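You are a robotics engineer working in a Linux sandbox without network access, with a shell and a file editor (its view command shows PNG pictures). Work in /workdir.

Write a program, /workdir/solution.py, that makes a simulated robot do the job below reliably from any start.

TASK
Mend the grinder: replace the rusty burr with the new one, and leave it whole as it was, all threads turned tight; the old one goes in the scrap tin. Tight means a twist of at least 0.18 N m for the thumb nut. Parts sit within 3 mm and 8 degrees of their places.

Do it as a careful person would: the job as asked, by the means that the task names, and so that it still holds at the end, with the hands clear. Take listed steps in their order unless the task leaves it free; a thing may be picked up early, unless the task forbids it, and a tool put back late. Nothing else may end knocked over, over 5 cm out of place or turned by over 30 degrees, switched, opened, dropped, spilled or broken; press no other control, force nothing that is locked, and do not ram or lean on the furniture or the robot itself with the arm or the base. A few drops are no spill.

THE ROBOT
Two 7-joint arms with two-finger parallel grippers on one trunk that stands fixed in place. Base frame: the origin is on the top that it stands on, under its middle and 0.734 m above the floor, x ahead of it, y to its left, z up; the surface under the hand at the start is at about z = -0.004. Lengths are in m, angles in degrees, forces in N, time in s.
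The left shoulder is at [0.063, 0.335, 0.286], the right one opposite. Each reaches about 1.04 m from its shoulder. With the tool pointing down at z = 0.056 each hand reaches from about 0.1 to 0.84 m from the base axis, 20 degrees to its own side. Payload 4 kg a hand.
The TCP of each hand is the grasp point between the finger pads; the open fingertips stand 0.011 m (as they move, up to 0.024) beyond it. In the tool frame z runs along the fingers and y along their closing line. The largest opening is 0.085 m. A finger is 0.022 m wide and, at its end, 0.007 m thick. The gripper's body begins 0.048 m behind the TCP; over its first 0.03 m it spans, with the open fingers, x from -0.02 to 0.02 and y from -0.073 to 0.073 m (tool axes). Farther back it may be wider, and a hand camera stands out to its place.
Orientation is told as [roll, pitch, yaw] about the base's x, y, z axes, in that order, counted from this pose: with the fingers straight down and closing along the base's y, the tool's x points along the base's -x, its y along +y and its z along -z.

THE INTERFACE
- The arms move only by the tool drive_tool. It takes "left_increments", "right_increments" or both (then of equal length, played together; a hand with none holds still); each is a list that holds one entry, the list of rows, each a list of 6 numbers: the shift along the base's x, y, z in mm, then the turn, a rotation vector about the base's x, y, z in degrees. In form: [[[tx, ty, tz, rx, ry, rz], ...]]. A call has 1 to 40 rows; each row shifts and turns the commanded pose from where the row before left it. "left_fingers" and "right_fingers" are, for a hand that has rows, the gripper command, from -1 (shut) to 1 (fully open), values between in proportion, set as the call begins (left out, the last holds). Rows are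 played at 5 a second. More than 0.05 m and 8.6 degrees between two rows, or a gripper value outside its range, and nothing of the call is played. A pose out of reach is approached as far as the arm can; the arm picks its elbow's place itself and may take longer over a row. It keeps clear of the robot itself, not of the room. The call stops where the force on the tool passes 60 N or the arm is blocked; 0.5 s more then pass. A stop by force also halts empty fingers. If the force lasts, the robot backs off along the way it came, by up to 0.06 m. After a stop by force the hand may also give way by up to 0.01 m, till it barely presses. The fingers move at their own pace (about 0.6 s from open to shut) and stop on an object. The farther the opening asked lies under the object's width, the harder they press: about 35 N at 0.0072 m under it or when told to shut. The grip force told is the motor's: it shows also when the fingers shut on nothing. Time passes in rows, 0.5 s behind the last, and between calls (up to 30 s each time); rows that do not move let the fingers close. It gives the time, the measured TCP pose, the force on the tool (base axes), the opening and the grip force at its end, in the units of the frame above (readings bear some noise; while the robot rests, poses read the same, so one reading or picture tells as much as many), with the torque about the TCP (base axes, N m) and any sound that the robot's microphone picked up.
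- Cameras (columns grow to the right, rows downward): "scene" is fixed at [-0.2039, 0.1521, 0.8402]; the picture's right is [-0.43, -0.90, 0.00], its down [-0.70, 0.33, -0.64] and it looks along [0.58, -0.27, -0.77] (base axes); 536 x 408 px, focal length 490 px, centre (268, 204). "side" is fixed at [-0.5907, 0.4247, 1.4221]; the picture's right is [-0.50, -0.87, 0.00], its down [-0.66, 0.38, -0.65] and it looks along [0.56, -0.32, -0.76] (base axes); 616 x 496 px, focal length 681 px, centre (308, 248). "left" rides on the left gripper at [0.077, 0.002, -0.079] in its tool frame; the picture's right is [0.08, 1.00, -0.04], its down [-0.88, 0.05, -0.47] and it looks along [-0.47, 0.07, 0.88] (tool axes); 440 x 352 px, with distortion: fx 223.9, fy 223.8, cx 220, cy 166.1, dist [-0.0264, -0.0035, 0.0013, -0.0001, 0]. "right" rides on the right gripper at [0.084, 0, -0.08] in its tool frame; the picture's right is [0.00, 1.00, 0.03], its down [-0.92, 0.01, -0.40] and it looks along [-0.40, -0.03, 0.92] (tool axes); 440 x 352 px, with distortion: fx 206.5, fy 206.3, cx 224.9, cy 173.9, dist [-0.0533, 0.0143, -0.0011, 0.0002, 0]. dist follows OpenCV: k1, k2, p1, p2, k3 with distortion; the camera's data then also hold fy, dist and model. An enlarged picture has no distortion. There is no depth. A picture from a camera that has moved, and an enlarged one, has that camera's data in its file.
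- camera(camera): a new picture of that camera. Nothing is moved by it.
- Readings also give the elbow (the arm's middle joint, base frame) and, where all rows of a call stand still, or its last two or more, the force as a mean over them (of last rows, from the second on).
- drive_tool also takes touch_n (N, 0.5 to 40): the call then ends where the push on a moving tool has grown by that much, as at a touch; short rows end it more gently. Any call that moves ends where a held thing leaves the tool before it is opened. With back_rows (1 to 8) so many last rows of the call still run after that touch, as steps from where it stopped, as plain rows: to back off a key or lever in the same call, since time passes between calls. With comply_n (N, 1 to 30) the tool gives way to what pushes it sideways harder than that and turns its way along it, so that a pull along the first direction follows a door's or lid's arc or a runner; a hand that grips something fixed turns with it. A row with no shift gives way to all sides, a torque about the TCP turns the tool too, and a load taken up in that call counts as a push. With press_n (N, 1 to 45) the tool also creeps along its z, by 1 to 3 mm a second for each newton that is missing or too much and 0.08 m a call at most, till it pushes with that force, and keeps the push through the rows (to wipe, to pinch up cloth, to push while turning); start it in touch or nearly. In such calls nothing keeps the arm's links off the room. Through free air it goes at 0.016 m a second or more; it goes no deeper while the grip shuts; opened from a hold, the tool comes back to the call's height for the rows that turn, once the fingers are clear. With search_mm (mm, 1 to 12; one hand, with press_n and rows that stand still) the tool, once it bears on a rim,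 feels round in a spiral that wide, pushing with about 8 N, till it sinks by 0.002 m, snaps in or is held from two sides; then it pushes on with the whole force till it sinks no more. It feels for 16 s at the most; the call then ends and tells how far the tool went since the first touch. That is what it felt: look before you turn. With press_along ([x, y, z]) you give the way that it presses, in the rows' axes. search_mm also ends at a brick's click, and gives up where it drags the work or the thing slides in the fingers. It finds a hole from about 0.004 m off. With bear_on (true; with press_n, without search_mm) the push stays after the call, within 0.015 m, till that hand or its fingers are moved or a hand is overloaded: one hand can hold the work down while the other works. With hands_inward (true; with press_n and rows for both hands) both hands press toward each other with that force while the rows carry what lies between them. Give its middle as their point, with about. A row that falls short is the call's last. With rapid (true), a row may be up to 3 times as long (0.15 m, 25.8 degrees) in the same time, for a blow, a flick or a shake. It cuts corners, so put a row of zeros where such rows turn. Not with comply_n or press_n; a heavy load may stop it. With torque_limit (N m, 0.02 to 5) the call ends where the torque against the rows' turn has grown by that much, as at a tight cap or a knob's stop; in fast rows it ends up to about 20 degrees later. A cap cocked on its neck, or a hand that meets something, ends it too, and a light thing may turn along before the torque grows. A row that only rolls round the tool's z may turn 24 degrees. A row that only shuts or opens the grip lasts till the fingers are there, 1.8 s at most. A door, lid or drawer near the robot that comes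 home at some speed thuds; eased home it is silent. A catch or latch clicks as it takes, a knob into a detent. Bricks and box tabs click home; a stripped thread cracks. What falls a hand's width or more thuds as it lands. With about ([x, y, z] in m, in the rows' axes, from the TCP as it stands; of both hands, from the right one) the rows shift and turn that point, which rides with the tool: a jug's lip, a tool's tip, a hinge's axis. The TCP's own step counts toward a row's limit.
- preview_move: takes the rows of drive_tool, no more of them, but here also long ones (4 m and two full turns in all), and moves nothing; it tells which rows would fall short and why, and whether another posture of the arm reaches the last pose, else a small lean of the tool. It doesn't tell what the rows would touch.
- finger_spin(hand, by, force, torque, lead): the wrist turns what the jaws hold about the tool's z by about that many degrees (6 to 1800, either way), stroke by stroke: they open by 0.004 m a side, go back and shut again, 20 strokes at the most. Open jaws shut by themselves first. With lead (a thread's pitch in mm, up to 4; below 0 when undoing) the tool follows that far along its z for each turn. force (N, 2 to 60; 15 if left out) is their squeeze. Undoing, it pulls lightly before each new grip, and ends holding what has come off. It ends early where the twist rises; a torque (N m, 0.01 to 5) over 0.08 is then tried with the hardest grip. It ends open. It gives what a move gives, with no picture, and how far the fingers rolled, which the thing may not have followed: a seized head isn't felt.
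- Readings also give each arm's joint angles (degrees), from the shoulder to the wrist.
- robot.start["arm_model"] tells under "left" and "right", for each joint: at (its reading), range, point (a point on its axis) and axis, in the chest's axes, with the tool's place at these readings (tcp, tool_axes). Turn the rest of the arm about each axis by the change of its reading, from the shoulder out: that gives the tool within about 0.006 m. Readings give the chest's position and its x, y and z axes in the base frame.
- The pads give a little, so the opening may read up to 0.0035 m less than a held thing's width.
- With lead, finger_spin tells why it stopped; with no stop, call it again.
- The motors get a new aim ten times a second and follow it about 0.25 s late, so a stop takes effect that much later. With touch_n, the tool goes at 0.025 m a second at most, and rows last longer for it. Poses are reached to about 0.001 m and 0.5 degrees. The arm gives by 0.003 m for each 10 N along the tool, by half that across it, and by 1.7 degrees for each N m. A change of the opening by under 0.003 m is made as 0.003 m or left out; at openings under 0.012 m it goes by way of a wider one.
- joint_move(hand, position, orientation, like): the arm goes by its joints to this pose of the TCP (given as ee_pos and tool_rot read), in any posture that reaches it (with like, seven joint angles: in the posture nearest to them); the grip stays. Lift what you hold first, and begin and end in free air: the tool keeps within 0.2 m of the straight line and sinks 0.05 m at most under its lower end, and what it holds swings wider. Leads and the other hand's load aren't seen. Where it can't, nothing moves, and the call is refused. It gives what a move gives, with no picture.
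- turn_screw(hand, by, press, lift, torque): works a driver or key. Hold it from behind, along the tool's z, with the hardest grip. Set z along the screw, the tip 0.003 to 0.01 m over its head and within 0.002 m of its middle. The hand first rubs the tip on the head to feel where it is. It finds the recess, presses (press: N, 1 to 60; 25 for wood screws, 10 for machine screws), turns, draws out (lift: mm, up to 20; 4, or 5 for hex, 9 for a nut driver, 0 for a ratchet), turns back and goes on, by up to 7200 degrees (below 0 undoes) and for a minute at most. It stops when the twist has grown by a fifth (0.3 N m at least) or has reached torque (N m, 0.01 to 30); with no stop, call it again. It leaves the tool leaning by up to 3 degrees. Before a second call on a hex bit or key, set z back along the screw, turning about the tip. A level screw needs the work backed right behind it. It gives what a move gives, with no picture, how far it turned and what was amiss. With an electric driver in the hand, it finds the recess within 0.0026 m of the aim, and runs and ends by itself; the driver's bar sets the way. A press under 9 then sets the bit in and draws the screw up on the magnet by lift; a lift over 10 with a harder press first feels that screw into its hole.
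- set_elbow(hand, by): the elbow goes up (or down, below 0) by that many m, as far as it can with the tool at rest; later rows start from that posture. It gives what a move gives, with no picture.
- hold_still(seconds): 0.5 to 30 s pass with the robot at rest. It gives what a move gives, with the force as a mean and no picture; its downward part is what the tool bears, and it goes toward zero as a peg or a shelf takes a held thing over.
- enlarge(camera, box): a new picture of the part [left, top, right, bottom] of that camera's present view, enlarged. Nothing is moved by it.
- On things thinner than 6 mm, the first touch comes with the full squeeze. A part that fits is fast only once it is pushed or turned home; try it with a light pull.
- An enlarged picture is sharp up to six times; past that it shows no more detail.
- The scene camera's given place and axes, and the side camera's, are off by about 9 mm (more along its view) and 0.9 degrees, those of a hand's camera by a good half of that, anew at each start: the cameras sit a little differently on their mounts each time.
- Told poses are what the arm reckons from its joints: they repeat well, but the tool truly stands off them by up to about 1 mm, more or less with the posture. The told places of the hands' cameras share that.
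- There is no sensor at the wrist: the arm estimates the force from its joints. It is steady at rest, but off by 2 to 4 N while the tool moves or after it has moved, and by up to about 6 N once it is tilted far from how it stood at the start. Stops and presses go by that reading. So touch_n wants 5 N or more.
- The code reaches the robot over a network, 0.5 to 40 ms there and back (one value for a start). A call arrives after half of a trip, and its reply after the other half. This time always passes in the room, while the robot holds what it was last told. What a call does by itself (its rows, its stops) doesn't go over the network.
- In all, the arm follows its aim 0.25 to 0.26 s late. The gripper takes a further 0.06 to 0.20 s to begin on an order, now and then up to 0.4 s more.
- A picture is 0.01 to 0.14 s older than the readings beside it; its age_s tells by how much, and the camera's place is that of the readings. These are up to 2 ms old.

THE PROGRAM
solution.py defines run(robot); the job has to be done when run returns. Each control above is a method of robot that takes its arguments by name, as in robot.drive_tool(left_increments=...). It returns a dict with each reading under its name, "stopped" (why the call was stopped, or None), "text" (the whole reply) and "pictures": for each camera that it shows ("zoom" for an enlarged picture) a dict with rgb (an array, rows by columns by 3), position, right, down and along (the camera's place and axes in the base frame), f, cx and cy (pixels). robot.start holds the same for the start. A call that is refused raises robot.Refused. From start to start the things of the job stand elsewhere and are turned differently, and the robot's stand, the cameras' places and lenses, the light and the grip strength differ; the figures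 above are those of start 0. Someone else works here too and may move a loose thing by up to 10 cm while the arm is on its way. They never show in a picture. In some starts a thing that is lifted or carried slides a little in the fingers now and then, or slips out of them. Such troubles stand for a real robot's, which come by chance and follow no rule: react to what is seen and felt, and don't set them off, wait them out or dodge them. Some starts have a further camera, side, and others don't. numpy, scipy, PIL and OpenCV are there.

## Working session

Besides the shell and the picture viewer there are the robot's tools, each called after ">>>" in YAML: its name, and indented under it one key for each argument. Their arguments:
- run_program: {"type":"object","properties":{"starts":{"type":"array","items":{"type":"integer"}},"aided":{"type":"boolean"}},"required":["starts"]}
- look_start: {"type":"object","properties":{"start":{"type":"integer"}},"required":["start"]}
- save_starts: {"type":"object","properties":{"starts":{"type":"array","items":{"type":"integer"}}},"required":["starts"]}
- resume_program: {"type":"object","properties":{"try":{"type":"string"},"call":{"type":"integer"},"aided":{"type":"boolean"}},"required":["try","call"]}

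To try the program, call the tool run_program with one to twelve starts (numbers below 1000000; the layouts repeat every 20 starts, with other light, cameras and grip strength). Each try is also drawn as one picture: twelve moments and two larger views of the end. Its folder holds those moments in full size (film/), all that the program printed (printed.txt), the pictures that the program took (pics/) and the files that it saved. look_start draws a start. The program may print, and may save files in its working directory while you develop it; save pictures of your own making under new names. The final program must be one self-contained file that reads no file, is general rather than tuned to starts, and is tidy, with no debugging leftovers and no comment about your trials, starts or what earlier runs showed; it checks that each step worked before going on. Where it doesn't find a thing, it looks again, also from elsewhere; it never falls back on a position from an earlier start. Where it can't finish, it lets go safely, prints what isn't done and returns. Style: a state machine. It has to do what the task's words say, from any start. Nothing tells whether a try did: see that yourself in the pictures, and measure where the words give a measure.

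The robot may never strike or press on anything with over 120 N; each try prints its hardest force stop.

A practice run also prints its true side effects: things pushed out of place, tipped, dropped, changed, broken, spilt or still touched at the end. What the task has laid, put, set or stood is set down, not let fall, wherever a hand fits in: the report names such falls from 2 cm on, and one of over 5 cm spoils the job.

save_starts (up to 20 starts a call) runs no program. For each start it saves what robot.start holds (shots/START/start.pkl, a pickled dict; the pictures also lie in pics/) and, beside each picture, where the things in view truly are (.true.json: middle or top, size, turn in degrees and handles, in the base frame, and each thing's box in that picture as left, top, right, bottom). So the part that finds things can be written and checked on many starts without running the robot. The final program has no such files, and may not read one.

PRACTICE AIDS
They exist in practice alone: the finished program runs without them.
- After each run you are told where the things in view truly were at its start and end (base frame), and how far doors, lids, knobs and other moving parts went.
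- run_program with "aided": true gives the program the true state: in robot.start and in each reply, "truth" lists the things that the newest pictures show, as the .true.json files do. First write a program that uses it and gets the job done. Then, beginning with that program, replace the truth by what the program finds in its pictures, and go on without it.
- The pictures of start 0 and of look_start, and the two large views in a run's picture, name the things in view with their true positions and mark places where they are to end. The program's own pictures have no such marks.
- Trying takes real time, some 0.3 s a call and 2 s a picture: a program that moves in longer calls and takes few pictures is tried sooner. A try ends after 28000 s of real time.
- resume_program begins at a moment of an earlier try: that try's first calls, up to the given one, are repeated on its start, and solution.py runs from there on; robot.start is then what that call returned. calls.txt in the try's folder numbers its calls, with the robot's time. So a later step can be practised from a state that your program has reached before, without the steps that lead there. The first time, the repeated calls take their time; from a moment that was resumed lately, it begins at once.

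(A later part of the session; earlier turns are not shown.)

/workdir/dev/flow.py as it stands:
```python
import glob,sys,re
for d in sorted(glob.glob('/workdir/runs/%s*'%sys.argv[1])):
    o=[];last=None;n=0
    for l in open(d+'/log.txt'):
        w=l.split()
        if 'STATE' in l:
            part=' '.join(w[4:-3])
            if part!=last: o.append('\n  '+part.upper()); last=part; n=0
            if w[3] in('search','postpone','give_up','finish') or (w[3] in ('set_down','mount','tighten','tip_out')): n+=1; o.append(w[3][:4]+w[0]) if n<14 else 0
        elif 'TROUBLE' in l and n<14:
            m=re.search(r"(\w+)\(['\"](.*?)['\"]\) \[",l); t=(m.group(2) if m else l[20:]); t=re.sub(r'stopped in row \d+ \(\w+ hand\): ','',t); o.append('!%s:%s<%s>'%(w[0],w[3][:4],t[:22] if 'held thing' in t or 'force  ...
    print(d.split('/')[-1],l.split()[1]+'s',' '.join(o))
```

>>> run_program:
  starts: [2003,2020,2022,2024,2027,2029,2030,2034]
  aided: true

```text
start 2003: the program ran to its end; ended at 799 s after 427 calls; force stops 0; side effects: none; picture: runs/038_start2003/film.png
truly, at the start (base frame, m): grinder base middle [0.603, 0.042, 0.087], turned 94.0 degrees; burr middle [0.478, -0.188, 0.011], turned 86.0 degrees; brass hopper middle [0.603, 0.042, 0.118], turned 94.0 degrees; grinder crank middle [0.601, 0.083, 0.172], turned 93.0 degrees; thumb nut middle [0.603, 0.042, 0.18], turned 107.0 degrees; rusty burr middle [0.603, 0.042, 0.097], turned 94.0 degrees; scrap top [0.429, 0.214, -0.004], turned 86.0 degrees; grinder leaflet middle [0.204, 0.016, 0.124], turned 89.0 degrees; scrap tin middle [0.429, 0.214, 0.005], turned 86.0 degrees
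truly, at the end (base frame, m): grinder base middle [0.603, 0.042, 0.087], turned 94.0 degrees; burr middle [0.478, -0.188, 0.011], turned 86.0 degrees; brass hopper middle [0.463, 0.021, 0.032], turned 91.0 degrees; grinder crank middle [0.413, -0.097, 0.007], turned -105.0 degrees; thumb nut middle [0.392, 0.057, 0.001], turned -175.0 degrees; rusty burr middle [0.425, 0.21, 0.015], turned -149.0 degrees; scrap top [0.427, 0.212, -0.004], turned 86.0 degrees; scrap tin middle [0.427, 0.212, 0.005], turned 86.0 degrees; grinder leaflet middle [0.204, 0.016, 0.124], turned 89.0 degrees

start 2020: the program ran to its end; ended at 527 s after 289 calls; force stops 0; side effects: none; picture: runs/038_start2020/film.png
truly, at the start (base frame, m): grinder base middle [0.201, -0.014, 0.088], turned -57.0 degrees; burr middle [0.248, 0.098, 0.015], turned -84.0 degrees; brass hopper middle [0.201, -0.014, 0.118], turned -57.0 degrees; grinder crank middle [0.223, -0.048, 0.173], turned -57.0 degrees; thumb nut middle [0.201, -0.014, 0.178], turned -57.0 degrees; rusty burr middle [0.201, -0.014, 0.098], turned -57.0 degrees; scrap top [0.273, -0.336, 0.0], turned -83.0 degrees; grinder leaflet middle [0.467, -0.178, 0.129], turned -80.0 degrees
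truly, at the end (base frame, m): grinder base middle [0.2, -0.014, 0.088], turned -57.0 degrees; burr middle [0.248, 0.098, 0.015], turned -84.0 degrees; brass hopper middle [0.262, -0.174, 0.035], turned 16.0 degrees; grinder crank middle [0.043, -0.165, 0.011], turned -165.0 degrees; thumb nut middle [0.334, -0.369, 0.005], turned 64.0 degrees; rusty burr middle [0.275, -0.335, 0.019], turned -38.0 degrees; scrap top [0.273, -0.336, 0.0], turned -84.0 degrees; scrap tin middle [0.273, -0.336, 0.008], turned -84.0 degrees; grinder leaflet middle [0.467, -0.178, 0.129], turned -80.0 degrees

start 2022: the program ran to its end; ended at 3668 s after 2414 calls; force stops 0; side effects: none; picture: runs/038_start2022/film.png
truly, at the start (base frame, m): grinder base middle [0.469, 0.017, 0.089], turned 111.0 degrees; burr middle [0.431, -0.191, 0.011], turned 81.0 degrees; brass hopper middle [0.469, 0.017, 0.12], turned 111.0 degrees; grinder crank middle [0.454, 0.056, 0.176], turned 111.0 degrees; thumb nut middle [0.469, 0.017, 0.185], turned -153.0 degrees; rusty burr middle [0.469, 0.017, 0.099], turned 111.0 degrees; scrap top [0.407, 0.19, -0.004], turned 79.0 degrees; grinder leaflet middle [0.207, -0.016, 0.124], turned 100.0 degrees; scrap tin middle [0.407, 0.19, 0.005], turned 79.0 degrees
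truly, at the end (base frame, m): grinder base middle [0.469, 0.016, 0.089], turned 111.0 degrees; burr middle [0.431, -0.191, 0.011], turned 81.0 degrees; brass hopper middle [0.209, 0.276, 0.033], turned -45.0 degrees; grinder crank middle [0.378, -0.084, 0.007], turned 104.0 degrees; thumb nut middle [0.442, 0.222, 0.009], turned -100.0 degrees; rusty burr middle [0.408, 0.189, 0.016], turned 112.0 degrees; scrap top [0.408, 0.189, -0.004], turned 78.0 degrees; grinder leaflet middle [0.207, -0.016, 0.124], turned 100.0 degrees
Not done: thumb nut to the table; new burr to the grinder; hopper to the grinder; crank to the grinder; thumb nut to the grinder

start 2024: the program ran to its end; ended at 518 s after 281 calls; force stops 0; side effects: none; picture: runs/038_start2024/film.png
truly, at the start (base frame, m): grinder base middle [0.44, -0.045, 0.081], turned 62.0 degrees; burr middle [0.438, -0.226, 0.009], turned 78.0 degrees; brass hopper middle [0.44, -0.045, 0.111], turned 62.0 degrees; grinder crank middle [0.458, -0.01, 0.165], turned 62.0 degrees; thumb nut middle [0.44, -0.045, 0.17], turned 62.0 degrees; rusty burr middle [0.44, -0.045, 0.091], turned 62.0 degrees; scrap top [0.482, 0.235, -0.006], turned 92.0 degrees; scrap tin middle [0.482, 0.235, 0.003], turned 92.0 degrees; grinder leaflet middle [0.188, 0.024, 0.123], turned 79.0 degrees
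truly, at the end (base frame, m): grinder base middle [0.44, -0.045, 0.081], turned 62.0 degrees; burr middle [0.438, -0.226, 0.009], turned 78.0 degrees; brass hopper middle [0.04, 0.176, 0.029], turned 89.0 degrees; grinder crank middle [0.417, 0.105, 0.005], turned -15.0 degrees; thumb nut middle [0.452, 0.168, -0.001], turned -113.0 degrees; rusty burr middle [0.481, 0.234, 0.013], turned -133.0 degrees; scrap top [0.482, 0.235, -0.006], turned 92.0 degrees; scrap tin middle [0.482, 0.235, 0.003], turned 92.0 degrees; grinder leaflet middle [0.188, 0.024, 0.123], turned 79.0 degrees

start 2027: the program ran to its end; ended at 420 s after 221 calls; force stops 0; side effects: none; picture: runs/038_start2027/film.png
truly, at the start (base frame, m): grinder base middle [0.488, 0.008, 0.088], turned 118.0 degrees; burr middle [0.482, -0.125, 0.011], turned 87.0 degrees; brass hopper middle [0.488, 0.008, 0.119], turned 118.0 degrees; grinder crank middle [0.468, 0.045, 0.176], turned 118.0 degrees; thumb nut middle [0.488, 0.008, 0.182], turned 118.0 degrees; rusty burr middle [0.488, 0.008, 0.098], turned 118.0 degrees; scrap top [0.38, 0.268, -0.005], turned 89.0 degrees; grinder leaflet middle [0.196, -0.003, 0.124], turned 100.0 degrees; scrap tin middle [0.38, 0.268, 0.004], turned 89.0 degrees
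truly, at the end (base frame, m): grinder base middle [0.488, 0.008, 0.088], turned 118.0 degrees; burr middle [0.482, -0.125, 0.011], turned 87.0 degrees; brass hopper middle [0.388, -0.113, 0.032], turned -179.0 degrees; grinder crank middle [0.351, 0.148, 0.007], turned 150.0 degrees; thumb nut middle [0.315, 0.253, 0.0], turned 66.0 degrees; rusty burr middle [0.376, 0.271, 0.009], turned 44.0 degrees; scrap top [0.38, 0.268, -0.005], turned 89.0 degrees; scrap tin middle [0.38, 0.268, 0.004], turned 89.0 degrees; grinder leaflet middle [0.196, -0.003, 0.124], turned 100.0 degrees

start 2029: the program ran to its end; ended at 692 s after 372 calls; force stops 0; side effects: none; picture: runs/038_start2029/film.png
truly, at the start (base frame, m): grinder base middle [0.483, 0.172, 0.092], turned 158.0 degrees; burr middle [0.669, 0.047, 0.014], turned 136.0 degrees; brass hopper middle [0.483, 0.172, 0.124], turned 158.0 degrees; grinder crank middle [0.444, 0.188, 0.179], turned 158.0 degrees; thumb nut middle [0.483, 0.172, 0.188], turned 5.0 degrees; rusty burr middle [0.483, 0.172, 0.102], turned 158.0 degrees; scrap top [0.216, 0.088, -0.001], turned -175.0 degrees; grinder leaflet middle [0.421, -0.209, 0.127], turned 167.0 degrees; scrap tin middle [0.216, 0.088, 0.008], turned -175.0 degrees
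truly, at the end (base frame, m): grinder base middle [0.483, 0.172, 0.092], turned 158.0 degrees; burr middle [0.669, 0.047, 0.014], turned 136.0 degrees; brass hopper middle [0.523, -0.027, 0.036], turned -150.0 degrees; grinder crank middle [0.374, 0.041, 0.01], turned 135.0 degrees; thumb nut middle [0.208, 0.248, 0.004], turned 28.0 degrees; rusty burr middle [0.217, 0.084, 0.013], turned -11.0 degrees; scrap top [0.216, 0.088, -0.001], turned -175.0 degrees; scrap tin middle [0.216, 0.088, 0.008], turned -175.0 degrees; grinder leaflet middle [0.421, -0.209, 0.127], turned 167.0 degrees

start 2030: the program ran to its end; ended at 398 s after 217 calls; force stops 0; side effects: none; picture: runs/038_start2030/film.png
truly, at the start (base frame, m): grinder base middle [0.489, 0.054, 0.085], turned 153.0 degrees; burr middle [0.724, 0.053, 0.012], turned -157.0 degrees; brass hopper middle [0.489, 0.054, 0.115], turned 153.0 degrees; grinder crank middle [0.453, 0.073, 0.168], turned 153.0 degrees; thumb nut middle [0.489, 0.054, 0.176], turned -23.0 degrees; rusty burr middle [0.489, 0.054, 0.095], turned 153.0 degrees; scrap top [0.315, 0.108, -0.003], turned -177.0 degrees; scrap tin middle [0.315, 0.108, 0.005], turned -177.0 degrees; grinder leaflet middle [0.587, -0.21, 0.126], turned 159.0 degrees
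truly, at the end (base frame, m): grinder base middle [0.489, 0.054, 0.085], turned 153.0 degrees; burr middle [0.724, 0.053, 0.012], turned -157.0 degrees; brass hopper middle [0.309, -0.044, 0.032], turned -119.0 degrees; grinder crank middle [0.121, 0.147, 0.008], turned -135.0 degrees; thumb nut middle [0.287, 0.052, 0.002], turned -28.0 degrees; rusty burr middle [0.314, 0.108, 0.016], turned -92.0 degrees; scrap top [0.315, 0.108, -0.003], turned -177.0 degrees; scrap tin middle [0.315, 0.108, 0.005], turned -177.0 degrees; grinder leaflet middle [0.587, -0.21, 0.126], turned 159.0 degrees

start 2034: the program ran to its end; ended at 458 s after 243 calls; force stops 0; side effects: none; picture: runs/038_start2034/film.png
truly, at the start (base frame, m): grinder base middle [0.557, 0.024, 0.089], turned 86.0 degrees; burr middle [0.418, -0.26, 0.016], turned 69.0 degrees; brass hopper middle [0.557, 0.024, 0.119], turned 86.0 degrees; grinder crank middle [0.56, 0.063, 0.172], turned 86.0 degrees; thumb nut middle [0.557, 0.024, 0.178], turned -82.0 degrees; rusty burr middle [0.557, 0.024, 0.099], turned 86.0 degrees; scrap top [0.398, 0.195, 0.001], turned 92.0 degrees; grinder leaflet middle [0.217, 0.014, 0.13], turned 88.0 degrees; scrap tin middle [0.398, 0.195, 0.011], turned 92.0 degrees
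truly, at the end (base frame, m): grinder base middle [0.557, 0.024, 0.089], turned 86.0 degrees; burr middle [0.418, -0.26, 0.016], turned 69.0 degrees; brass hopper middle [0.398, 0.044, 0.036], turned -134.0 degrees; grinder crank middle [0.39, -0.089, 0.012], turned 135.0 degrees; thumb nut middle [0.456, 0.162, 0.006], turned -178.0 degrees; rusty burr middle [0.398, 0.195, 0.02], turned -56.0 degrees; scrap top [0.397, 0.195, 0.001], turned 92.0 degrees; scrap tin middle [0.397, 0.195, 0.011], turned 92.0 degrees; grinder leaflet middle [0.217, 0.014, 0.13], turned 88.0 degrees
```

```bash
cd /workdir; ls; ls runs | tail -15; cd dev; python flow.py 038 2>&1 | cut -c1-400 | tail -30
```

```text
dev
pics
runs
shots
solution.py
solution_033.py
src
src_v1
src_v2
src_v3
src_v4
src_v5
start0
tools
037_start2008
037_start2010
037_start2012
037_start2013
037_start2014
037_start2017
037_start2019
038_start2003
038_start2020
038_start2022
038_start2024
038_start2027
038_start2029
038_start2030
038_start2034
  THUMB NUT sear1483 !1528:grip<the fingers met something on their way to the th> !1536:grip<the fingers met something on their way to the th> !1544:grip<the fingers met something on their way to the th> sear1547 post1698 
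  HOPPER tip_1709 set_1712 
  THUMB NUT sear1738 !1783:grip<the fingers met something on their way to the th> !1791:grip<the fingers met something on their way to the th> !1799:grip<the fingers met something on their way to the th> sear1802 post1946 
  HOPPER tip_1956 set_1959 
  THUMB NUT sear1985 !2028:grip<the fingers met something on their way to the th> !2036:grip<the fingers met something on their way to the th> !2044:grip<the fingers met something on their way to the th> sear2047 post2201 !2201:post<the thumb nut cannot be seen or reached> sear2204 !2223:grip<the fingers met something on their way to the th> !2244:grip<the fingers met something on their way to the
038_start2024 518s 
  THUMB NUT set_129 !132:set_<TEST DROP> sear135 
  CRANK set_151 
  HOPPER set_167 
  RUSTY BURR set_191 !197:set_<TEST DROP> sear200 set_244 set_270
038_start2027 420s 
  THUMB NUT set_134 !137:set_<TEST DROP> sear140 
  CRANK set_156 
  HOPPER set_172 
  RUSTY BURR set_188 !191:set_<TEST DROP> sear194 set_211
038_start2029 692s 
  THUMB NUT set_130 !136:set_<TEST DROP> sear139 !187:grip<the fingers missed the thumb nut> !198:lift<the held thing left th> sear201 set_221 set_243 
  CRANK set_269 
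  HOPPER set_298 
  RUSTY BURR set_317 !325:set_<TEST DROP> sear328 set_362
038_start2030 397s 
  THUMB NUT set_126 !129:set_<TEST DROP> sear132 
  CRANK set_148 
  HOPPER set_164 
  RUSTY BURR set_180 !183:set_<TEST DROP> sear186 set_207
038_start2034 458s 
  THUMB NUT set_129 !133:set_<TEST DROP> sear136 
  CRANK set_152 
  HOPPER set_168 
  RUSTY BURR set_184 !187:set_<TEST DROP> sear190 set_209 set_233
```

```bash
cd /workdir; wc -l src/*.py; cat src/40_parts.py
```

```text
   91 src/00_head.py
  111 src/10_shapes.py
  275 src/20_vision.py
  130 src/25_find.py
  301 src/30_arm.py
  135 src/40_parts.py
  478 src/50_job.py
  397 src/60_states.py
 1918 total
# ---------------------------------------------------------------- parts

SHAFT_TOP = 0.1883  # heights on the grinder count from the table, at scale 1
THREAD_PITCH = 1.0 * MM
FALLEN = 12  # the tilt from which on a part does not count as standing


class Grasp:
    """A way to hold a part: the tool's pose in the part's frame, the width between the pads,
    and the part's pose when it is set down on the origin.  In a rough one it may turn as the fingers shut."""

    def __init__(self, tool, width, rest=pose(), rough=False):
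        self.tool, self.width, self.opening, self.rest, self.rough = tool, width, width + 0.015, rest, rough
        self.retreat = pose(-Z * 0.055 * (width > 0.04))  # the hopper's cone overhangs fingers that hold its foot


class Part(Body):
    """A part of the grinder.  Its frame lies on its axis, at its foot.

    seat is the height of its foot on the grinder.  waists are the round places (x, z, width) where
    it can be gripped.  Standing, it is gripped by the first, with the tool at that pitch and at one
    of its yaws.  It can rest at those tilts.  A lie is a turn about its x and then one about y: lies
    are those on a bare table, leans those against something.  It looks the same again after a turn
    by period (0: after any turn).  place is "grinder", "table", "case", "tin", "hand" or "lost".
    """

    yaws = range(0, 360, 15)
    leans = [(tilt, 0) for tilt in range(25, 350, 20)]

    def __init__(self, name, shape, seat, waists, tilts, pitch=0.0, period=0.0):
        super().__init__(shape, pose())
        self.name, self.seat, self.waists = name, seat * MM, np.array(waists) * MM
        self.pitch, self.period, self.tilts, self.lies = pitch, period, tilts, [(tilt, 0) for tilt in tilts]
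        self.place, self.seat_yaw, self.palettes = "grinder", 0.0, []
        self.stray = 0.3  # when it is lost, it is looked for up to this far from where it was

    @property
    def fallen(self):
        return tilt_of(self.frame) > FALLEN

    def settle(self, frame):
        """Take over a measured pose.  Of the yaws that look alike, a standing part keeps the nearest."""
        if tilt_of(frame) <= FALLEN:
            change = wrap(yaw_of(frame) - yaw_of(self.frame), self.period) if self.period else 0
            frame = upright(frame[:3, 3], yaw_of(self.frame) + change)
        self.frame = frame

    def learn_colours(self, view, frame):
        inside = cv2.erode(view.covered([self.moved(frame)]), np.ones((5, 5))) > 0
        self.palettes.append(palette(view.colours[inside & view.free_of([])]))

    def grasp(self, yaw, pitch=0.0):
        _, height, width = self.waists[0] * self.scale
        return Grasp(tool_pose(Z * height, yaw, self.pitch + pitch, PAD), width)

    def lying(self, at, lie):
        """Copies of the part that rest on a point in that lie, turned every way."""
        rest = self.resting(turn(Y, lie[1]) @ turn(X, lie[0]))
        yaws = np.arange(0, 360 if lie[0] % 180 else max(self.period, 1), 7.5 if self.period else 12)
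        return [self.moved(upright(at, yaw) @ rest) for yaw in yaws]

    def turn_overs(self, floor):
        """Grasps of the fallen part, each with its worth: the nearer to upright it sets the part down,
        the deeper the part lies between the pads and the less the tool leans, the more."""
        axis, corners = self.frame[:3, 2], self.corners()
        yaws = bearing(axis) + np.arange(0, 360, 45 if tilt_of(self.frame) > 180 - FALLEN else 180)
        tilts = sorted({*span(24, 12), *self.tilts, *np.negative(self.tilts)}, key=abs)
        pitches = np.arange(-35, 64, 7)
        for x, z, width in self.waists * self.scale:
            across = np.outer([-1, 1], width / 2 + np.array([0.002, 0.008, 0.014])).ravel()
            pads = grid(span(0.012, 0.012), across, [0.023, 0.016, 0.008, 0, -0.02])
            balls = hand_balls(width) + [0, 0, 0, 0.005]
            balls = np.vstack([balls[balls[:, 2] < -0.02], grid([-0.011, 0.011], [0], [0.024], [MM])])
            for yaw, pitch, out, aside in grid(yaws, pitches, (0, 0.0025, 0.005), span(0.007, 0.0035)):
                tool = tool_pose(carry(self.frame, [x, 0, z]), yaw, pitch, PAD + out) @ pose(X * aside)
                centres, way_in = carry(tool, balls[:, :3]), carry(tool, pads)[:, None] + np.linspace(0, Z * 0.05, 26)
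                if (centres[:, 2] - balls[:, 3]).min() < floor or self.holds(way_in).any():
                    continue
                lean = bearing([axis[2], axis @ turn(Z, yaw)[:, 0]])
                for tilt in tilts:
                    put = pitch + wrap(tilt - lean)
                    axes = turn(tool[:3, 1], put - pitch)
                    clear = (centres @ axes[2] - balls[:, 3]).min() > (corners @ axes[2]).min()
                    if clear and pitches[0] <= put <= pitches[-1]:
                        gain = 1 - abs(tilt) / 200 if abs(tilt) < abs(lean) - 2 * FALLEN or tilt == 0 else 0.2
                        strain = (out + abs(aside) / 3) / 0.025 + ((pitch - 12) ** 2 + (put - 12) ** 2) / 140 ** 2
                        rest = self.resting(axes @ self.frame[:3, :3])
                        yield gain * (1 - strain), Grasp(inverse(self.frame) @ tool, width, rest)
                        break

    def pinches(self, floor):
        """Rough grasps from all sides, each with its worth, which serve to move the part as it lies."""
        cells = self.middle + grid(*[span(self.radius, 0.002)] * 3)
        cells, axis, rest = cells[self.holds(cells)], self.frame[:3, 2], self.resting(self.frame[:3, :3])
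        for at in (self.middle, *carry(self.frame, [(x, 0, z) for x, z, _ in self.waists * self.scale])):
            for yaw, pitch, aside in grid(range(0, 360, 15), (0, -25, 25, 50), span(0.009, 0.009)):
                tool = tool_pose(np.r_[at[:2], max(at[2], floor + 0.014)], bearing(axis) + yaw, pitch, PAD)
                tool = shifted(tool, aside * np.cross(Z, tool[:3, 1]))
                x, y, z = carry(inverse(tool), cells[:, None] - np.linspace(0, Z * 0.05, 6)).T
                between = y[(abs(x) < 0.013) & (z < 0.027)]
                if np.any((abs(x[0]) < 0.01) & (z[0] < 0.021)) and np.ptp(between) < 0.068:
                    skew = abs(wrap(yaw, 90)) * (norm(axis[:2]) if self.period < 360 else 1)
                    worth = 1 - skew / 90 - abs(pitch) / 250 - abs(aside) / 0.06
                    tool = inverse(self.frame) @ tool @ pose(Y * (between.min() + between.max()) / 2)
                    yield worth, Grasp(tool, 0.002 * round(np.ptp(between) / 0.002), rest, rough=True)


class Crank(Part):
    yaws = 0, 180, -10, 10, 170, 190
    leans = [(180, 0), *itertools.product((0, 82, -82, 180), (-22, -11, 11, 22))]

    def __init__(self):
        super().__init__("crank", CRANK, 165, [(0, 10.5, 20), (80, 19.5, 21.5)], (0, 74, -74, 90, -90), period=360)
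        self.lies.append((180, -13))

    def turn_overs(self, floor):
        """Upside down, it is taken by the hub and rolled far enough to sink on its side.  Right side
        up, it only has to be levelled."""
        tilt, yaw = tilt_of(self.frame), yaw_of(self.frame)
        if 30 < tilt < 145:
            yield from super().turn_overs(floor)
            return
        _, height, width = self.waists[0] * self.scale
        for way, roll in grid((0, 180), (-50, 50)):
            tool = tool_pose(carry(self.frame, Z * (height if tilt < 90 else 0.002)), yaw + way, 0, PAD)
            rolled = shifted(self.resting(turn(tool[:3, 0], roll) @ self.frame[:3, :3]), Z * 0.005)
            yield 1.0, Grasp(inverse(self.frame) @ tool, width, pose() if tilt < 90 else rolled)


def grinder_parts():
    burr = dict(shape=BURR, seat=85, waists=[(0, 35.5, 17.2), (0, 31, 17.2), (0, 4, 34.6)], tilts=(0, 107, 180))
    return (Part("thumb nut", NUT, 176.5, [(0, 11.3, 24.6), (0, 13, 24.6), (0, 6, 24.6)], (0, 47, 90, 180)),
            Crank(),
            Part("hopper", HOPPER, 85, [(0, 68, 19.2), (0, 10, 49.6)], (0, 72, 145, 180), period=120),
            Part("rusty burr", pitch=30, **burr), Part("new burr", pitch=30, **burr))
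```

```bash
cd /workdir; cat src/50_job.py
```

```text
# ---------------------------------------------------------------- the bench

# Places to look over the table from, for the left hand: x, y, z, yaw and pitch.
LOOKOUTS = (((0.47, 0.22, 0.43, 180, 28), (0.42, 0.20, 0.42, 180, 0), (0.18, 0.06, 0.43, 145, 0)),
            ((0.36, 0.42, 0.42, 195, 15), (0.62, 0.06, 0.40, 165, 35), (0.30, 0.00, 0.42, 110, 10)))
HOVER = 0.055
TIN_FLOOR = 0.004
TIPPING_PITCH = -35  # held so, and each time by another of its spokes, the hopper can be tipped out
COLLAR = 0.0075  # the height of the ring round the shaft on the grinder's case


class Bench:
    """What is where, and how the hands get there and see it.  One arm works while the other is idle."""

    def __init__(self, robot):
        self.robot = robot
        self.arm, self.idle = Arm(robot, "left"), Arm(robot, "right")
        self.parts = self.nut, self.crank, self.hopper, self.old, self.new = grinder_parts()
        self.new.place, self.new.palettes, self.new.stray = "table", [palette(np.array(STEEL))], np.inf
        self.views, self.backdrop = [], 0.0
        self.base, self.case = Body(BASE, pose()), Body(CASE, pose())
        self.known, self.tin, self.table = [Limb(STAND, pose())], None, -0.005
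        self.grasp = self.stroke = None
        self.tippings = 6  # how often the hopper may still be tipped out
        self.tried, self.misses = [], []  # the spots looked at and the grips tried since the last one that held

    # what is where

    @property
    def held(self):
        return next((part for part in self.parts if part.place == "hand"), None)

    @property
    def missing(self):
        return next((part for part in self.parts if part.place == "lost"), None)

    @property
    def held_frame(self):
        return self.arm.tool @ inverse(self.grasp.tool)

    def holding(self):
        """Whether the fingers are on the held part: not shut on nothing, nor on the shaft."""
        over_shaft = norm((carry(self.arm.tool, Z * PAD) - self.base.at)[:2]) < 0.018
        return self.held is not None and self.arm.opening > (self.grasp.width - 0.0035 if over_shaft else 0.002)

    def load(self):
        """Points of the held part, in the tool frame."""
        return self.held.moved(inverse(self.grasp.tool)).corners()[::3] if self.held else ()

    def grinder(self):
        return [self.base, self.case, *(part for part in self.parts if part.place == "grinder")]

    def seat(self, part):
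        return upright(self.base.at + Z * part.seat * part.scale, part.seat_yaw)

    def over_seat(self, part):
        return (self.held_frame if part is self.held else part.frame)[2, 3] - self.seat(part)[2, 3]

    def clearing(self, part):
        """How far a part rises from its seat till it is off the shaft."""
        return (SHAFT_TOP - part.seat) * part.scale

    def hover(self, part):
        return max(HOVER, self.clearing(part) - 0.02) if part.place == "grinder" else HOVER

    def floor(self, at):
        """The place that lies under a point, and its height."""
        if self.case.holds(np.r_[at[:2], self.case.top - 0.01]):
            return "case", self.case.top + COLLAR * (norm((at - self.base.at)[:2]) < 0.032)
        if self.tin.distance(np.r_[at[:2], self.tin.at[2]]) < 1e-6:
            return "tin", self.table + TIN_FLOOR
        return "table", self.table

    def obstacles(self, *without):
        without = [*without, *(part for part in self.parts if part.place in ("hand", "lost"))]
        return [body for body in self.known if body not in without] + self.idle.bodies()

    def hiding(self, body):
        """What may stand between a hand's camera and a body."""
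        others = [other for other in self.grinder() if other is not body and other in self.known]
        return others + [self.held.moved(self.held_frame)] if self.held not in (None, body) else others

    def stand_grinder(self, hopper):
        """Place the whole grinder by its hopper."""
        for body in (self.base, self.case, *self.parts):
            body.scale = hopper.scale
        self.base.frame = upright(hopper.at - Z * self.hopper.seat * hopper.scale, self.crank.seat_yaw)
        self.case.frame = self.base.frame
        for part in self.grinder()[2:]:
            part.frame = self.seat(part)

    # getting about

    def park(self):
        """Take the working arm up and out to its own side, and unwind it."""
        arm = self.arm
        arm.follow(straight(arm.aim, shifted(arm.aim, Z * (arm.home - arm.aim)[2, 3]), 0.015))
        try:
            arm.stow()
        except self.robot.Refused:
            arm.follow(arm.route(arm.aim, arm.home, self.obstacles(), self.load()))
            arm.stow()

    def travel(self, goal):
        """Go to a pose.  With a load, the arm takes the long way round to unwind only if it has to."""
        if self.arm.wound or self.arm.bent_back and not self.held:
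            self.park()
        self.arm.travel(goal, self.obstacles(), self.load())

    def reach(self, goal):
        """Travel to a pose if there is a way; tell whether there is."""
        with contextlib.suppress(NoWay):
            self.travel(goal)
            return True
        return False

    def use(self, arm):
        """Put the working arm away if it is the other one's turn."""
        if arm is not self.arm:
            self.travel(self.arm.home)
            self.arm, self.idle = self.idle, self.arm

    def use_better(self, merit, enough):
        """Change arms if the working one's merit is not enough and the other's is greater."""
        if merit(self.arm) < enough:
            self.use(max((self.arm, self.idle), key=merit))

    def stand_off(self, goal, back):
        """Go near a pose: so far short of it that the camera sees past the load what lies under it."""
        level = upright((0, 0, 0), heading(goal))
        tools = [shifted(goal, carry(level, [back * part, aside, 0]))
                 for part in (1, 0.5, 0) for aside in (-0.03, 0.03)]
        merits = self.arm.merit(tools, 0, self.arm.opening, self.obstacles(*self.grinder()))
        self.travel(tools[np.minimum(merits, 0.3).argmax()])

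    def best_view(self, arm, body, yaws=span(150, 15), pitch=0.0, height=0.09):
        """The best tool pose to see a body from, and its merit.  Where room is short, it is a little aside."""
        top, asides = np.r_[body.middle[:2], body.top + height], grid([0, -0.04], [0, -0.06, 0.06], [0])
        tools = [tool_pose(top, arm.easy_yaw(top) + yaw, pitch) @ pose(aside) for aside in asides for yaw in yaws]
        merits = arm.merit(tools, 0, 0.085, self.obstacles())
        merits[len(yaws):] = np.minimum(merits, 0.22 + 0.01 * merits)[len(yaws):]
        return tools[merits.argmax()], merits.max()

    def visit(self, body):
        """Bring a camera close over a body; tell whether one gets there."""
        for pitch, height, least in ((20, 0.04, 0.6), (0, 0.05, 0.6), (20, 0.10, 0.6),
                                     (0, 0.05, 0.1), (20, 0.10, 0.1), (0, 0.15, 0.1)):
            for arm in (self.arm, self.idle):
                tool, merit = self.best_view(arm, body, pitch=pitch, height=height)
                if merit > least:
                    self.use(arm)
                    arm.jaws(0.085)
                    if self.reach(tool):
                        return True
        return False

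    def access(self, arm, part, place, tools, opening, gap=GAP):
        """The merit of each tool pose for taking a part from a place or for putting it there."""
        rise = max(self.clearing(part) + 0.015, HOVER) if place == "grinder" else HOVER
        near = {"grinder": self.grinder(), "case": [self.case]}.get(place, [])
        return arm.merit(tools, rise, opening, self.obstacles(part, *near), gap)

    def takes(self, arm, part, grasps, gap=GAP):
        """The merit of each grasp for taking a part.  It has none if something else would lie between the
        fingers as well, and little if it is like one that has just failed."""
        tools, openings = part.frame @ [grasp.tool for grasp in grasps], np.array([grasp.opening for grasp in grasps])
        merits = np.zeros(len(grasps))
        for opening in set(openings):
            merits[openings == opening] = self.access(arm, part, part.place, tools[openings == opening], opening, gap)
        for body in self.obstacles(part):
            if part.place != "grinder" and body.distance(part.middle) < part.radius + 0.03:
                between = grid([0], span(0.5, 0.025), (0.008, 0.016, 0.024))
                points = np.array([carry(tool, between * [1, opening, 1]) for tool, opening in zip(tools, openings)])
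                merits[body.holds(points).any(1)] = 0
        for miss in self.misses:
            unlike = norm(np.cross(tools[:, :3, 1], miss[:3, 1])) + norm((tools - miss)[:, :3, 3]) / 0.03
            merits *= np.clip(unlike, 0.05, 1)
        return merits

    def best_grasp(self, arm, part, goal):
        """The grasp that best serves for taking the part and for putting it down, and its merit."""
        if part is self.hopper and self.missing and not part.fallen:
            grasps = [part.grasp(30 + 120 * self.tippings + yaw, TIPPING_PITCH) for yaw in span(30, 10)]
            merits = self.takes(arm, part, grasps) * (1 - abs(span(0.3, 0.1)))
            if merits.max() > 0.15:
                return grasps[merits.argmax()], merits.max()
        if part.fallen:
            worths, grasps = zip((0, part.grasp(0)), *part.turn_overs(self.floor(part.middle)[1]))
        else:
            grasps = [part.grasp(yaw) for yaw in part.yaws]
        tools, opening = np.array([grasp.tool for grasp in grasps]), grasps[0].opening
        take = self.takes(arm, part, grasps)
        if part.fallen:
            merits = np.sqrt(np.clip(take / 0.6, 0, 1)) * worths
        elif goal == "table":
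            merits = take
        else:
            put = self.access(arm, part, goal, (self.tin.frame if goal == "tin" else self.seat(part)) @ tools, opening)
            merits = np.minimum(take, np.maximum(put if part.period else put.max(), 0.01)) + 0.01 * take
        if merits.max() < 0.005 and part.place != "grinder":
            return self.best_pinch(arm, part)
        return grasps[merits.argmax()], merits.max()

    def best_pinch(self, arm, part):
        """The best rough grasp of a part that lies too near something, and its small merit.  The fingers
        feel their way down, so that a close fit is worth a try."""
        worths, grasps = zip((0, part.grasp(0)), *part.pinches(self.floor(part.middle)[1]))
        merits = 0.008 * np.clip(self.takes(arm, part, grasps, -0.012), 0, 0.6) * worths
        return grasps[merits.argmax()], merits.max()

    def best_put(self, at, place):
        """The best pose for the held part to be set down in at a point, and its merit."""
        arm, grasp = self.arm, self.grasp
        frames = np.array([upright(at, yaw) @ grasp.rest for yaw in range(0, 360, 15)])
        merits = np.min([self.access(arm, self.held, place, frames @ tool, grasp.opening)
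                         for tool in (grasp.tool, grasp.tool @ grasp.retreat)], 0)
        if place == "table":
            gaps = arm.room(frames @ grasp.tool, grasp.opening, self.obstacles(), self.load())
            merits = np.minimum(merits, (gaps - 0.01) / 0.04)
        if tilt_of(grasp.rest) > 30:
            next_grasps = [[tool_pose(at + Z * 0.04, bearing(way * frame[:3, 2]), pitch) for frame in frames]
                           for way, pitch in ((-1, -30), (1, 50))]
            regrasp = np.max([self.access(arm, self.held, place, tools, grasp.opening) for tools in next_grasps], 0)
            merits = np.minimum(merits, np.maximum(regrasp, 0.1 * merits))
        return frames[merits.argmax()], merits.max()

    def clear_spots(self, shared, beyond=0.0):
        """Points on clear table, the best first: among the other things or, ahead of the robot, that far
        beyond them, and if shared, in reach of both arms."""
        bodies, arms = self.obstacles(), (self.arm, self.idle)[:1 + shared]
        feet = np.vstack([body.corners()[body.corners()[:, 2] < 0.02] for body in bodies if body in self.known])
        table = cv2.convexHull(feet[:, :2].astype(np.float32))
        spots = self.base.at + grid(span(0.45, 0.02), span(0.45, 0.02), [0])
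        inside = np.array([cv2.pointPolygonTest(table, spot[:2].tolist(), True) for spot in spots])
        inside += beyond * (spots[:, 0] > 0.2)
        gap = np.min([body.distance(spots + Z * up) for body in bodies for up in (0.01, 0.16)], 0)
        stretch = np.max([abs(norm((spots - arm.shoulder)[:, :2]) - 0.48) for arm in arms], 0)
        cost = (norm(spots - self.base.at) + 4 * np.maximum(stretch, 0.1) - 6 * np.minimum(gap, 0.11)
                - 2 * np.minimum(inside, 0.08) + 9 * (inside < 0.03))
        return spots[np.argsort(cost)[:180:3]]

    def reach_free_spot(self, shared):
        """Carry the held part over clear table; give the pose that it can be set down in there."""
        found = []
        for beyond, least in ((0, 0.25), (0.12, 0)):
            for spot in self.clear_spots(shared, beyond):
                found.append(self.best_put(spot, "table"))
                if found[-1][1] > 0.7 and self.reach(shifted(found[-1][0] @ self.grasp.tool, Z * 0.045)):
                    return found[-1][0]
            for frame, merit in sorted(found, key=lambda entry: -entry[1])[:15]:
                if merit > least and self.reach(shifted(frame @ self.grasp.tool, Z * 0.045)):
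                    return frame
        raise Trouble(f"there is no room to put the {self.held.name} down")

    def best_sweep(self):
        """The clear spot over which the held part can be tipped farthest, and the tool's poses for that."""
        part, grasp, bodies, load, found = self.held, self.grasp, self.obstacles(), self.load(), []
        pitch = np.degrees(np.arcsin(grasp.tool[2, 0]))
        leans = [part.resting(turn(grasp.tool[:3, 1], tilt)) for tilt in np.linspace(0, 78 - pitch, 18)]
        for spot, yaw in itertools.product(self.clear_spots(shared=True)[::2], range(0, 360, 15)):
            tools = upright(spot + Z * 0.027, yaw) @ leans @ grasp.tool
            merits = np.minimum.accumulate(self.arm.merit(tools, 0, grasp.width, bodies, load=load))
            found.append((np.sum(merits[merits > 0.15] + 2), spot, tools[:max(1, np.sum(merits > 0.15))]))
        return max(found, key=lambda entry: entry[0])[1:]

    def best_stroke(self):
        """The least and the greatest yaw between which the hand can turn the nut freely."""
        for half, least, length in ((100, 0.25, 120), (140, 0.25, 60), (140, 0, 30), (140, -0.25, 30)):
            yaws = self.arm.easy_yaw(self.base.at) + span(half, 10)
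            grasps = [self.nut.grasp(yaw) for yaw in yaws]
            tools = [upright(self.seat(self.nut)[:3, 3]) @ grasp.tool for grasp in grasps]
            merits = self.access(self.arm, self.nut, "grinder", tools, grasps[0].opening)
            runs = [[yaw for yaw, _ in run]
                    for clear, run in itertools.groupby(zip(yaws, merits), lambda entry: entry[1] > least) if clear]
            longest = max(runs, key=len, default=[0])
            if longest[-1] - longest[0] > length - 1:
                return longest[0], longest[-1]
        raise Trouble("there is no room to turn the nut")

    # seeing

    def tour(self, lookouts):
        """Take each hand in turn to the lookouts; pause at each."""
        for arm in (self.arm, self.idle):
            self.use(arm)
            for *at, yaw, pitch in lookouts:
                if self.reach(tool_pose(arm.mirror * at, arm.mirror[1] * yaw, pitch)):
                    yield arm

    def prowl(self, body):
        """Look round where a body last was, and then over the whole table; pause after each look."""
        for yaws, height in (((0, -30, 30, -60, 60), 0.24), ((-90, -60, -120), 0.30), ((90, 60, 120), 0.30)):
            tool, merit = self.best_view(self.arm, body, yaws, 5, self.table + height - body.top)
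            if merit > 0 and self.reach(tool):
                yield self.arm.look_round()
        if not self.held:
            for arm in self.tour(LOOKOUTS[0] + LOOKOUTS[1]):
                yield arm.look_round()

    def candidates(self, views, body, foot, scales=(1,)):
        """Where in the views the body may stand with its foot at that height, the likeliest first."""
        found, distinct = [], []
        for view in views:
            edges = np.clip(np.hypot(*view.slopes) / (8 * view.grain) - 1, 0, 3) * view.free_of(self.obstacles())
            for spot in hot_spots(view, edges / 2, foot + 0.65 * (body.top - body.bottom), 0.7 * body.radius, 6):
                for scale in scales:
                    trial = Body(body.shape, upright([*spot[:2], foot]), body.scale * scale)
                    found.append((view.slide(trial, 0.6 * body.radius), trial))
        for score, trial in sorted(found, key=lambda entry: -entry[0]):
            if score > 0.2 and all(norm(trial.at - other.at) > 0.03 for other in distinct):
                distinct.append(trial)
        return distinct[:4]

    def likeness(self, view, part):
        """For each pixel, how likely it is from its colour to belong to a part."""
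        own = np.mean(part.palettes, 0)
        return (own / (own + self.backdrop + palette(view.colours) + 1e-4))[tints(view.colours)]

    def recognise(self, part, at, closely):
        """How a part best lies near a point: gives it, the share of its edges that are seen, and its contrast.
        Of two lies that match alike, the one that accounts for more edges wins."""
        half = 0.007 + 0.4 * part.radius if closely else 0.8 * part.radius
        at, others, found = np.r_[at[:2], self.floor(at)[1]], self.hiding(part), []
        view = self.arm.look(Body([Bar((0, 0, 0), (0, 0, part.radius / MM))], pose(at)), part.radius + half)
        likeness, free = self.likeness(view, part), view.free_of(self.obstacles(self.tin, self.case, self.base))
        for lie in part.lies + part.leans * closely:
            body = view.best_of(part.lying(at, lie), half, others)
            share = view.fit(body, np.diag([0.002, 0.002, MM]), np.diag([1.5, 1.5, 4]), others)
            odds = 0.08 * (lie in part.lies) + 0.25 * np.log(len(body.edges(view.eye)[0]) + 1)
            found.append((share + contrast(likeness, view.covered([body]), free) + odds, body, share))
        _, body, share = max(found, key=lambda entry: entry[0])
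        if closely:
            body, share = view.tip_about(body, others)
        return body, share, contrast(likeness, view.covered([body]), free) * (not self.case.holds(body.middle))

    def find_on_shaft(self, part):
        seen = part.moved(shifted(self.seat(part), Z * self.clearing(part)))
        if norm((part.at - seen.at)[:2]) > 0.09 or not self.untried(seen) or not self.visit(seen):
            return False
        seen.frame, others = shifted(self.seat(part), Z * 0.011), self.hiding(part)
        view = self.arm.look(seen, 0.025)
        trials = [seen.moved(seen.frame @ upright((0, 0, 0), yaw)) for yaw in span(part.period / 2, 4)]
        seen = view.best_of(trials, 0.013, others, [Z])
        share = view.fit(seen, np.diag([0.3 * MM, 0.3 * MM, 0.002]), np.diag([2, 2, 3]), others)
        if share > LIKELY + 0.1 and norm((seen.at - self.base.at)[:2]) < 0.004:
            part.place, part.frame = "grinder", upright(seen.at, yaw_of(seen.frame))
        return part.place == "grinder"

    def likely_spots(self, views, part):
        """Places on the table, in the tin and on the grinder's case that have a part's colours."""
        spots, up, radius = [], 0.4 * part.radius, min(0.7 * part.radius, 0.025)
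        for view in views:
            likeness = self.likeness(view, part) * view.free_of(self.obstacles(self.tin, self.case, self.base))
            spots += hot_spots(view, likeness * view.free_of([self.case, self.base]), self.table + up, radius, 3)
            spots += [spot for spot in hot_spots(view, likeness, self.case.top + up, radius, 3)
                      if self.floor(spot)[0] == "case"][:2]
        return [spot for n, spot in enumerate(spots) if all(norm(spot - other) > 0.02 for other in spots[:n])]

    def untried(self, body):
        """Whether a body's spot has not been tried since the last grip; from now on it has."""
        self.tried.append(body.middle)
        return all(norm(body.middle - spot) > 0.015 for spot in self.tried[:-1])

    def find_loose(self, part):
        """Look for a part round where it was, whether it stands, lies or leans on something."""
        for views in self.prowl(part):
            self.sight_tin(views)
            found = [self.recognise(part, spot, closely=False)
                     for spot in self.likely_spots(views, part) if norm((spot - part.at)[:2]) < part.stray]
            for guess, _, colour in sorted(found, key=lambda entry: -sum(entry[1:])):
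                if colour > DISTINCT and self.untried(guess):
                    visited = self.visit(guess)
                    body, share, colour = self.recognise(part, guess.middle, closely=True)
                    if share > LIKELY and colour > DISTINCT and share + colour > SURE:
                        part.place = self.floor(body.middle)[0]
                        part.settle(body.frame)
                        return True
                    if not visited:
                        self.tried.pop()
        self.tried.clear()
        part.stray += 0.08
        return False

    def sight(self, body, half=0.006, loose=0.5 * MM, lean=0.0, yaws=(0,)):
        """Measure a body that should be near its pose; give the pose found, or None."""
        view, others = self.arm.look(body, half + 0.008), self.hiding(body)
        trials = [body.moved(turned(body.frame, Z * yaw, body.at)) for yaw in yaws]
        seen = view.best_of(trials, half, others, (X, Y, Z) if loose > MM else (X, Y))
        if body is self.hopper and not body.fallen:
            spokes = [Body(SPOKES, turned(seen.frame, Z * yaw, seen.at), body.scale) for yaw in span(60, 3)]
            seen.frame = upright(seen.at, yaw_of(view.best_of(spokes, MM, others).frame))
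        share = view.fit(seen, np.diag([0.002, 0.002, loose]), np.diag([lean, lean, 3 * (len(yaws) > 1)]), others)
        if share <= LIKELY:
            return None
        if body in self.parts:
            body.learn_colours(view, seen.frame)
        return seen.frame

    def sight_part(self, part, half=0.006):
        """Measure a part that should be near its pose; tell whether it is."""
        on_shaft = part.place == "grinder"
        frame = self.sight(part, half, loose=0.002 if on_shaft and part is self.nut else 0.5 * MM,
                           lean=3 * (part.fallen or on_shaft and part is self.crank),
                           yaws=span(12 * (part.fallen or part.period > 0), 3))
        if frame is not None:
            part.settle(frame)
        return frame is not None

    def sight_grinder(self):
        """Measure where the shaft stands, by the hopper or else by the bare base."""
        marker = self.hopper if self.hopper.place == "grinder" else self.base
        for half in (0.006, 0.03, 0.1):
            frame = self.sight(marker, half)
            if frame is not None:
                break
        else:
            raise Trouble("the grinder is not to be seen")
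        by = (frame[:3, 3] - marker.at) * [1, 1, 0]
        for body in self.grinder():
            body.frame = shifted(body.frame, by)
        if norm(by) > 0.008:
            raise Trouble("the grinder has moved")

    def sight_tin(self, views):
        """Measure where the tin stands; tell whether it is seen."""
        tin = find_tin(views, self.table)
        if tin:
            self.known[self.known.index(self.tin)] = self.tin = tin
        return tin is not None

    def in_tin(self, part):
        """Whether the tin's red floor is seen all round a part."""
        view = self.arm.look(part, 0.02)
        ring = np.r_[part.middle[:2], part.bottom] + [0.027 * turn(Z, yaw)[:, 0] for yaw in range(0, 360, 10)]
        covered, shown = view.sample(view.covered([part, *view.fingers]), ring)
        clear = shown & (covered == 0)
        return view.sample(coloured(view, self.tin.colour), ring)[0][clear].sum() > 0.6 * clear.sum()

    def sight_in_hand(self):
        """Measure how the held part sits in the fingers: much as before, unless it has clearly slid.
        Tell whether it is seen."""
        part, tool = self.held, self.arm.tool
        (ahead, across, along), pads = tool[:3, :3].T, carry(tool, Z * PAD)
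        view, others, found = self.arm.look(part.moved(self.held_frame), 0.014), self.hiding(part), []
        for lean, half, doubt in ((0, 1.5 * MM, 0), (18, 0.008, 0.1)):
            trials = [part.moved(turned(self.held_frame, across * angle, pads)) for angle in span(lean, 3)]
            seen = view.best_of(trials, half, others, (0.4 * ahead, Z))
            turns = [0.15 * ahead, 50 * part.radius * across, 3 * (part.period > 0) * seen.frame[:3, 2]]
            share = view.fit(seen, 0.5 * MM * np.array([ahead, 0.5 * across, along]), turns, others)
            found.append((share - doubt, seen))
        share, seen = max(found, key=lambda entry: entry[0])
        if share > LIKELY:
            self.grasp.tool = inverse(seen.frame) @ tool
            part.learn_colours(view, seen.frame)
        return share > LIKELY

    def landmarks(self):
        """Copies of the measured bodies that the working hand can see well."""
        marker = self.hopper if self.hopper.place == "grinder" else self.base
        loose = sorted((part for part in self.parts if part.place == "table"), key=lambda part: -part.top)
        return (body.moved(body.frame) for body in (marker, *loose) if self.best_view(self.arm, body)[1] > 0.2)

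    def calibrate(self, body, sized=True):
        """Look at a body from several sides, to correct the working hand's camera."""
        arm, views, left = self.arm, [], np.array([90, 75, 105, 60, 120, 45])
        arm.jaws(0.085)
        for yaws, pitch, height in (((0, -15, 15, -45, 45), 0, 0.17), (-left, 0, 0.10),
                                    ((0, -15, 15, -45, 45, -90, 90), 28, 0.12), (left, 0, 0.10), (left, 0, 0.15)):
            for yaw in yaws:
                tool, merit = self.best_view(arm, body, [yaw], pitch, height)
                if merit > 0.15 and self.reach(tool):
                    views.append(arm.look(body, 0.03))
                    break
        mark = Z * 0.7 * body.moved(pose()).top / body.scale
        arm.calibrated = len(views) > 2 and calibrate(views, body, mark, sized) < MM
        if not arm.calibrated:
            arm.fix[:] = 0
        return arm.calibrated
```

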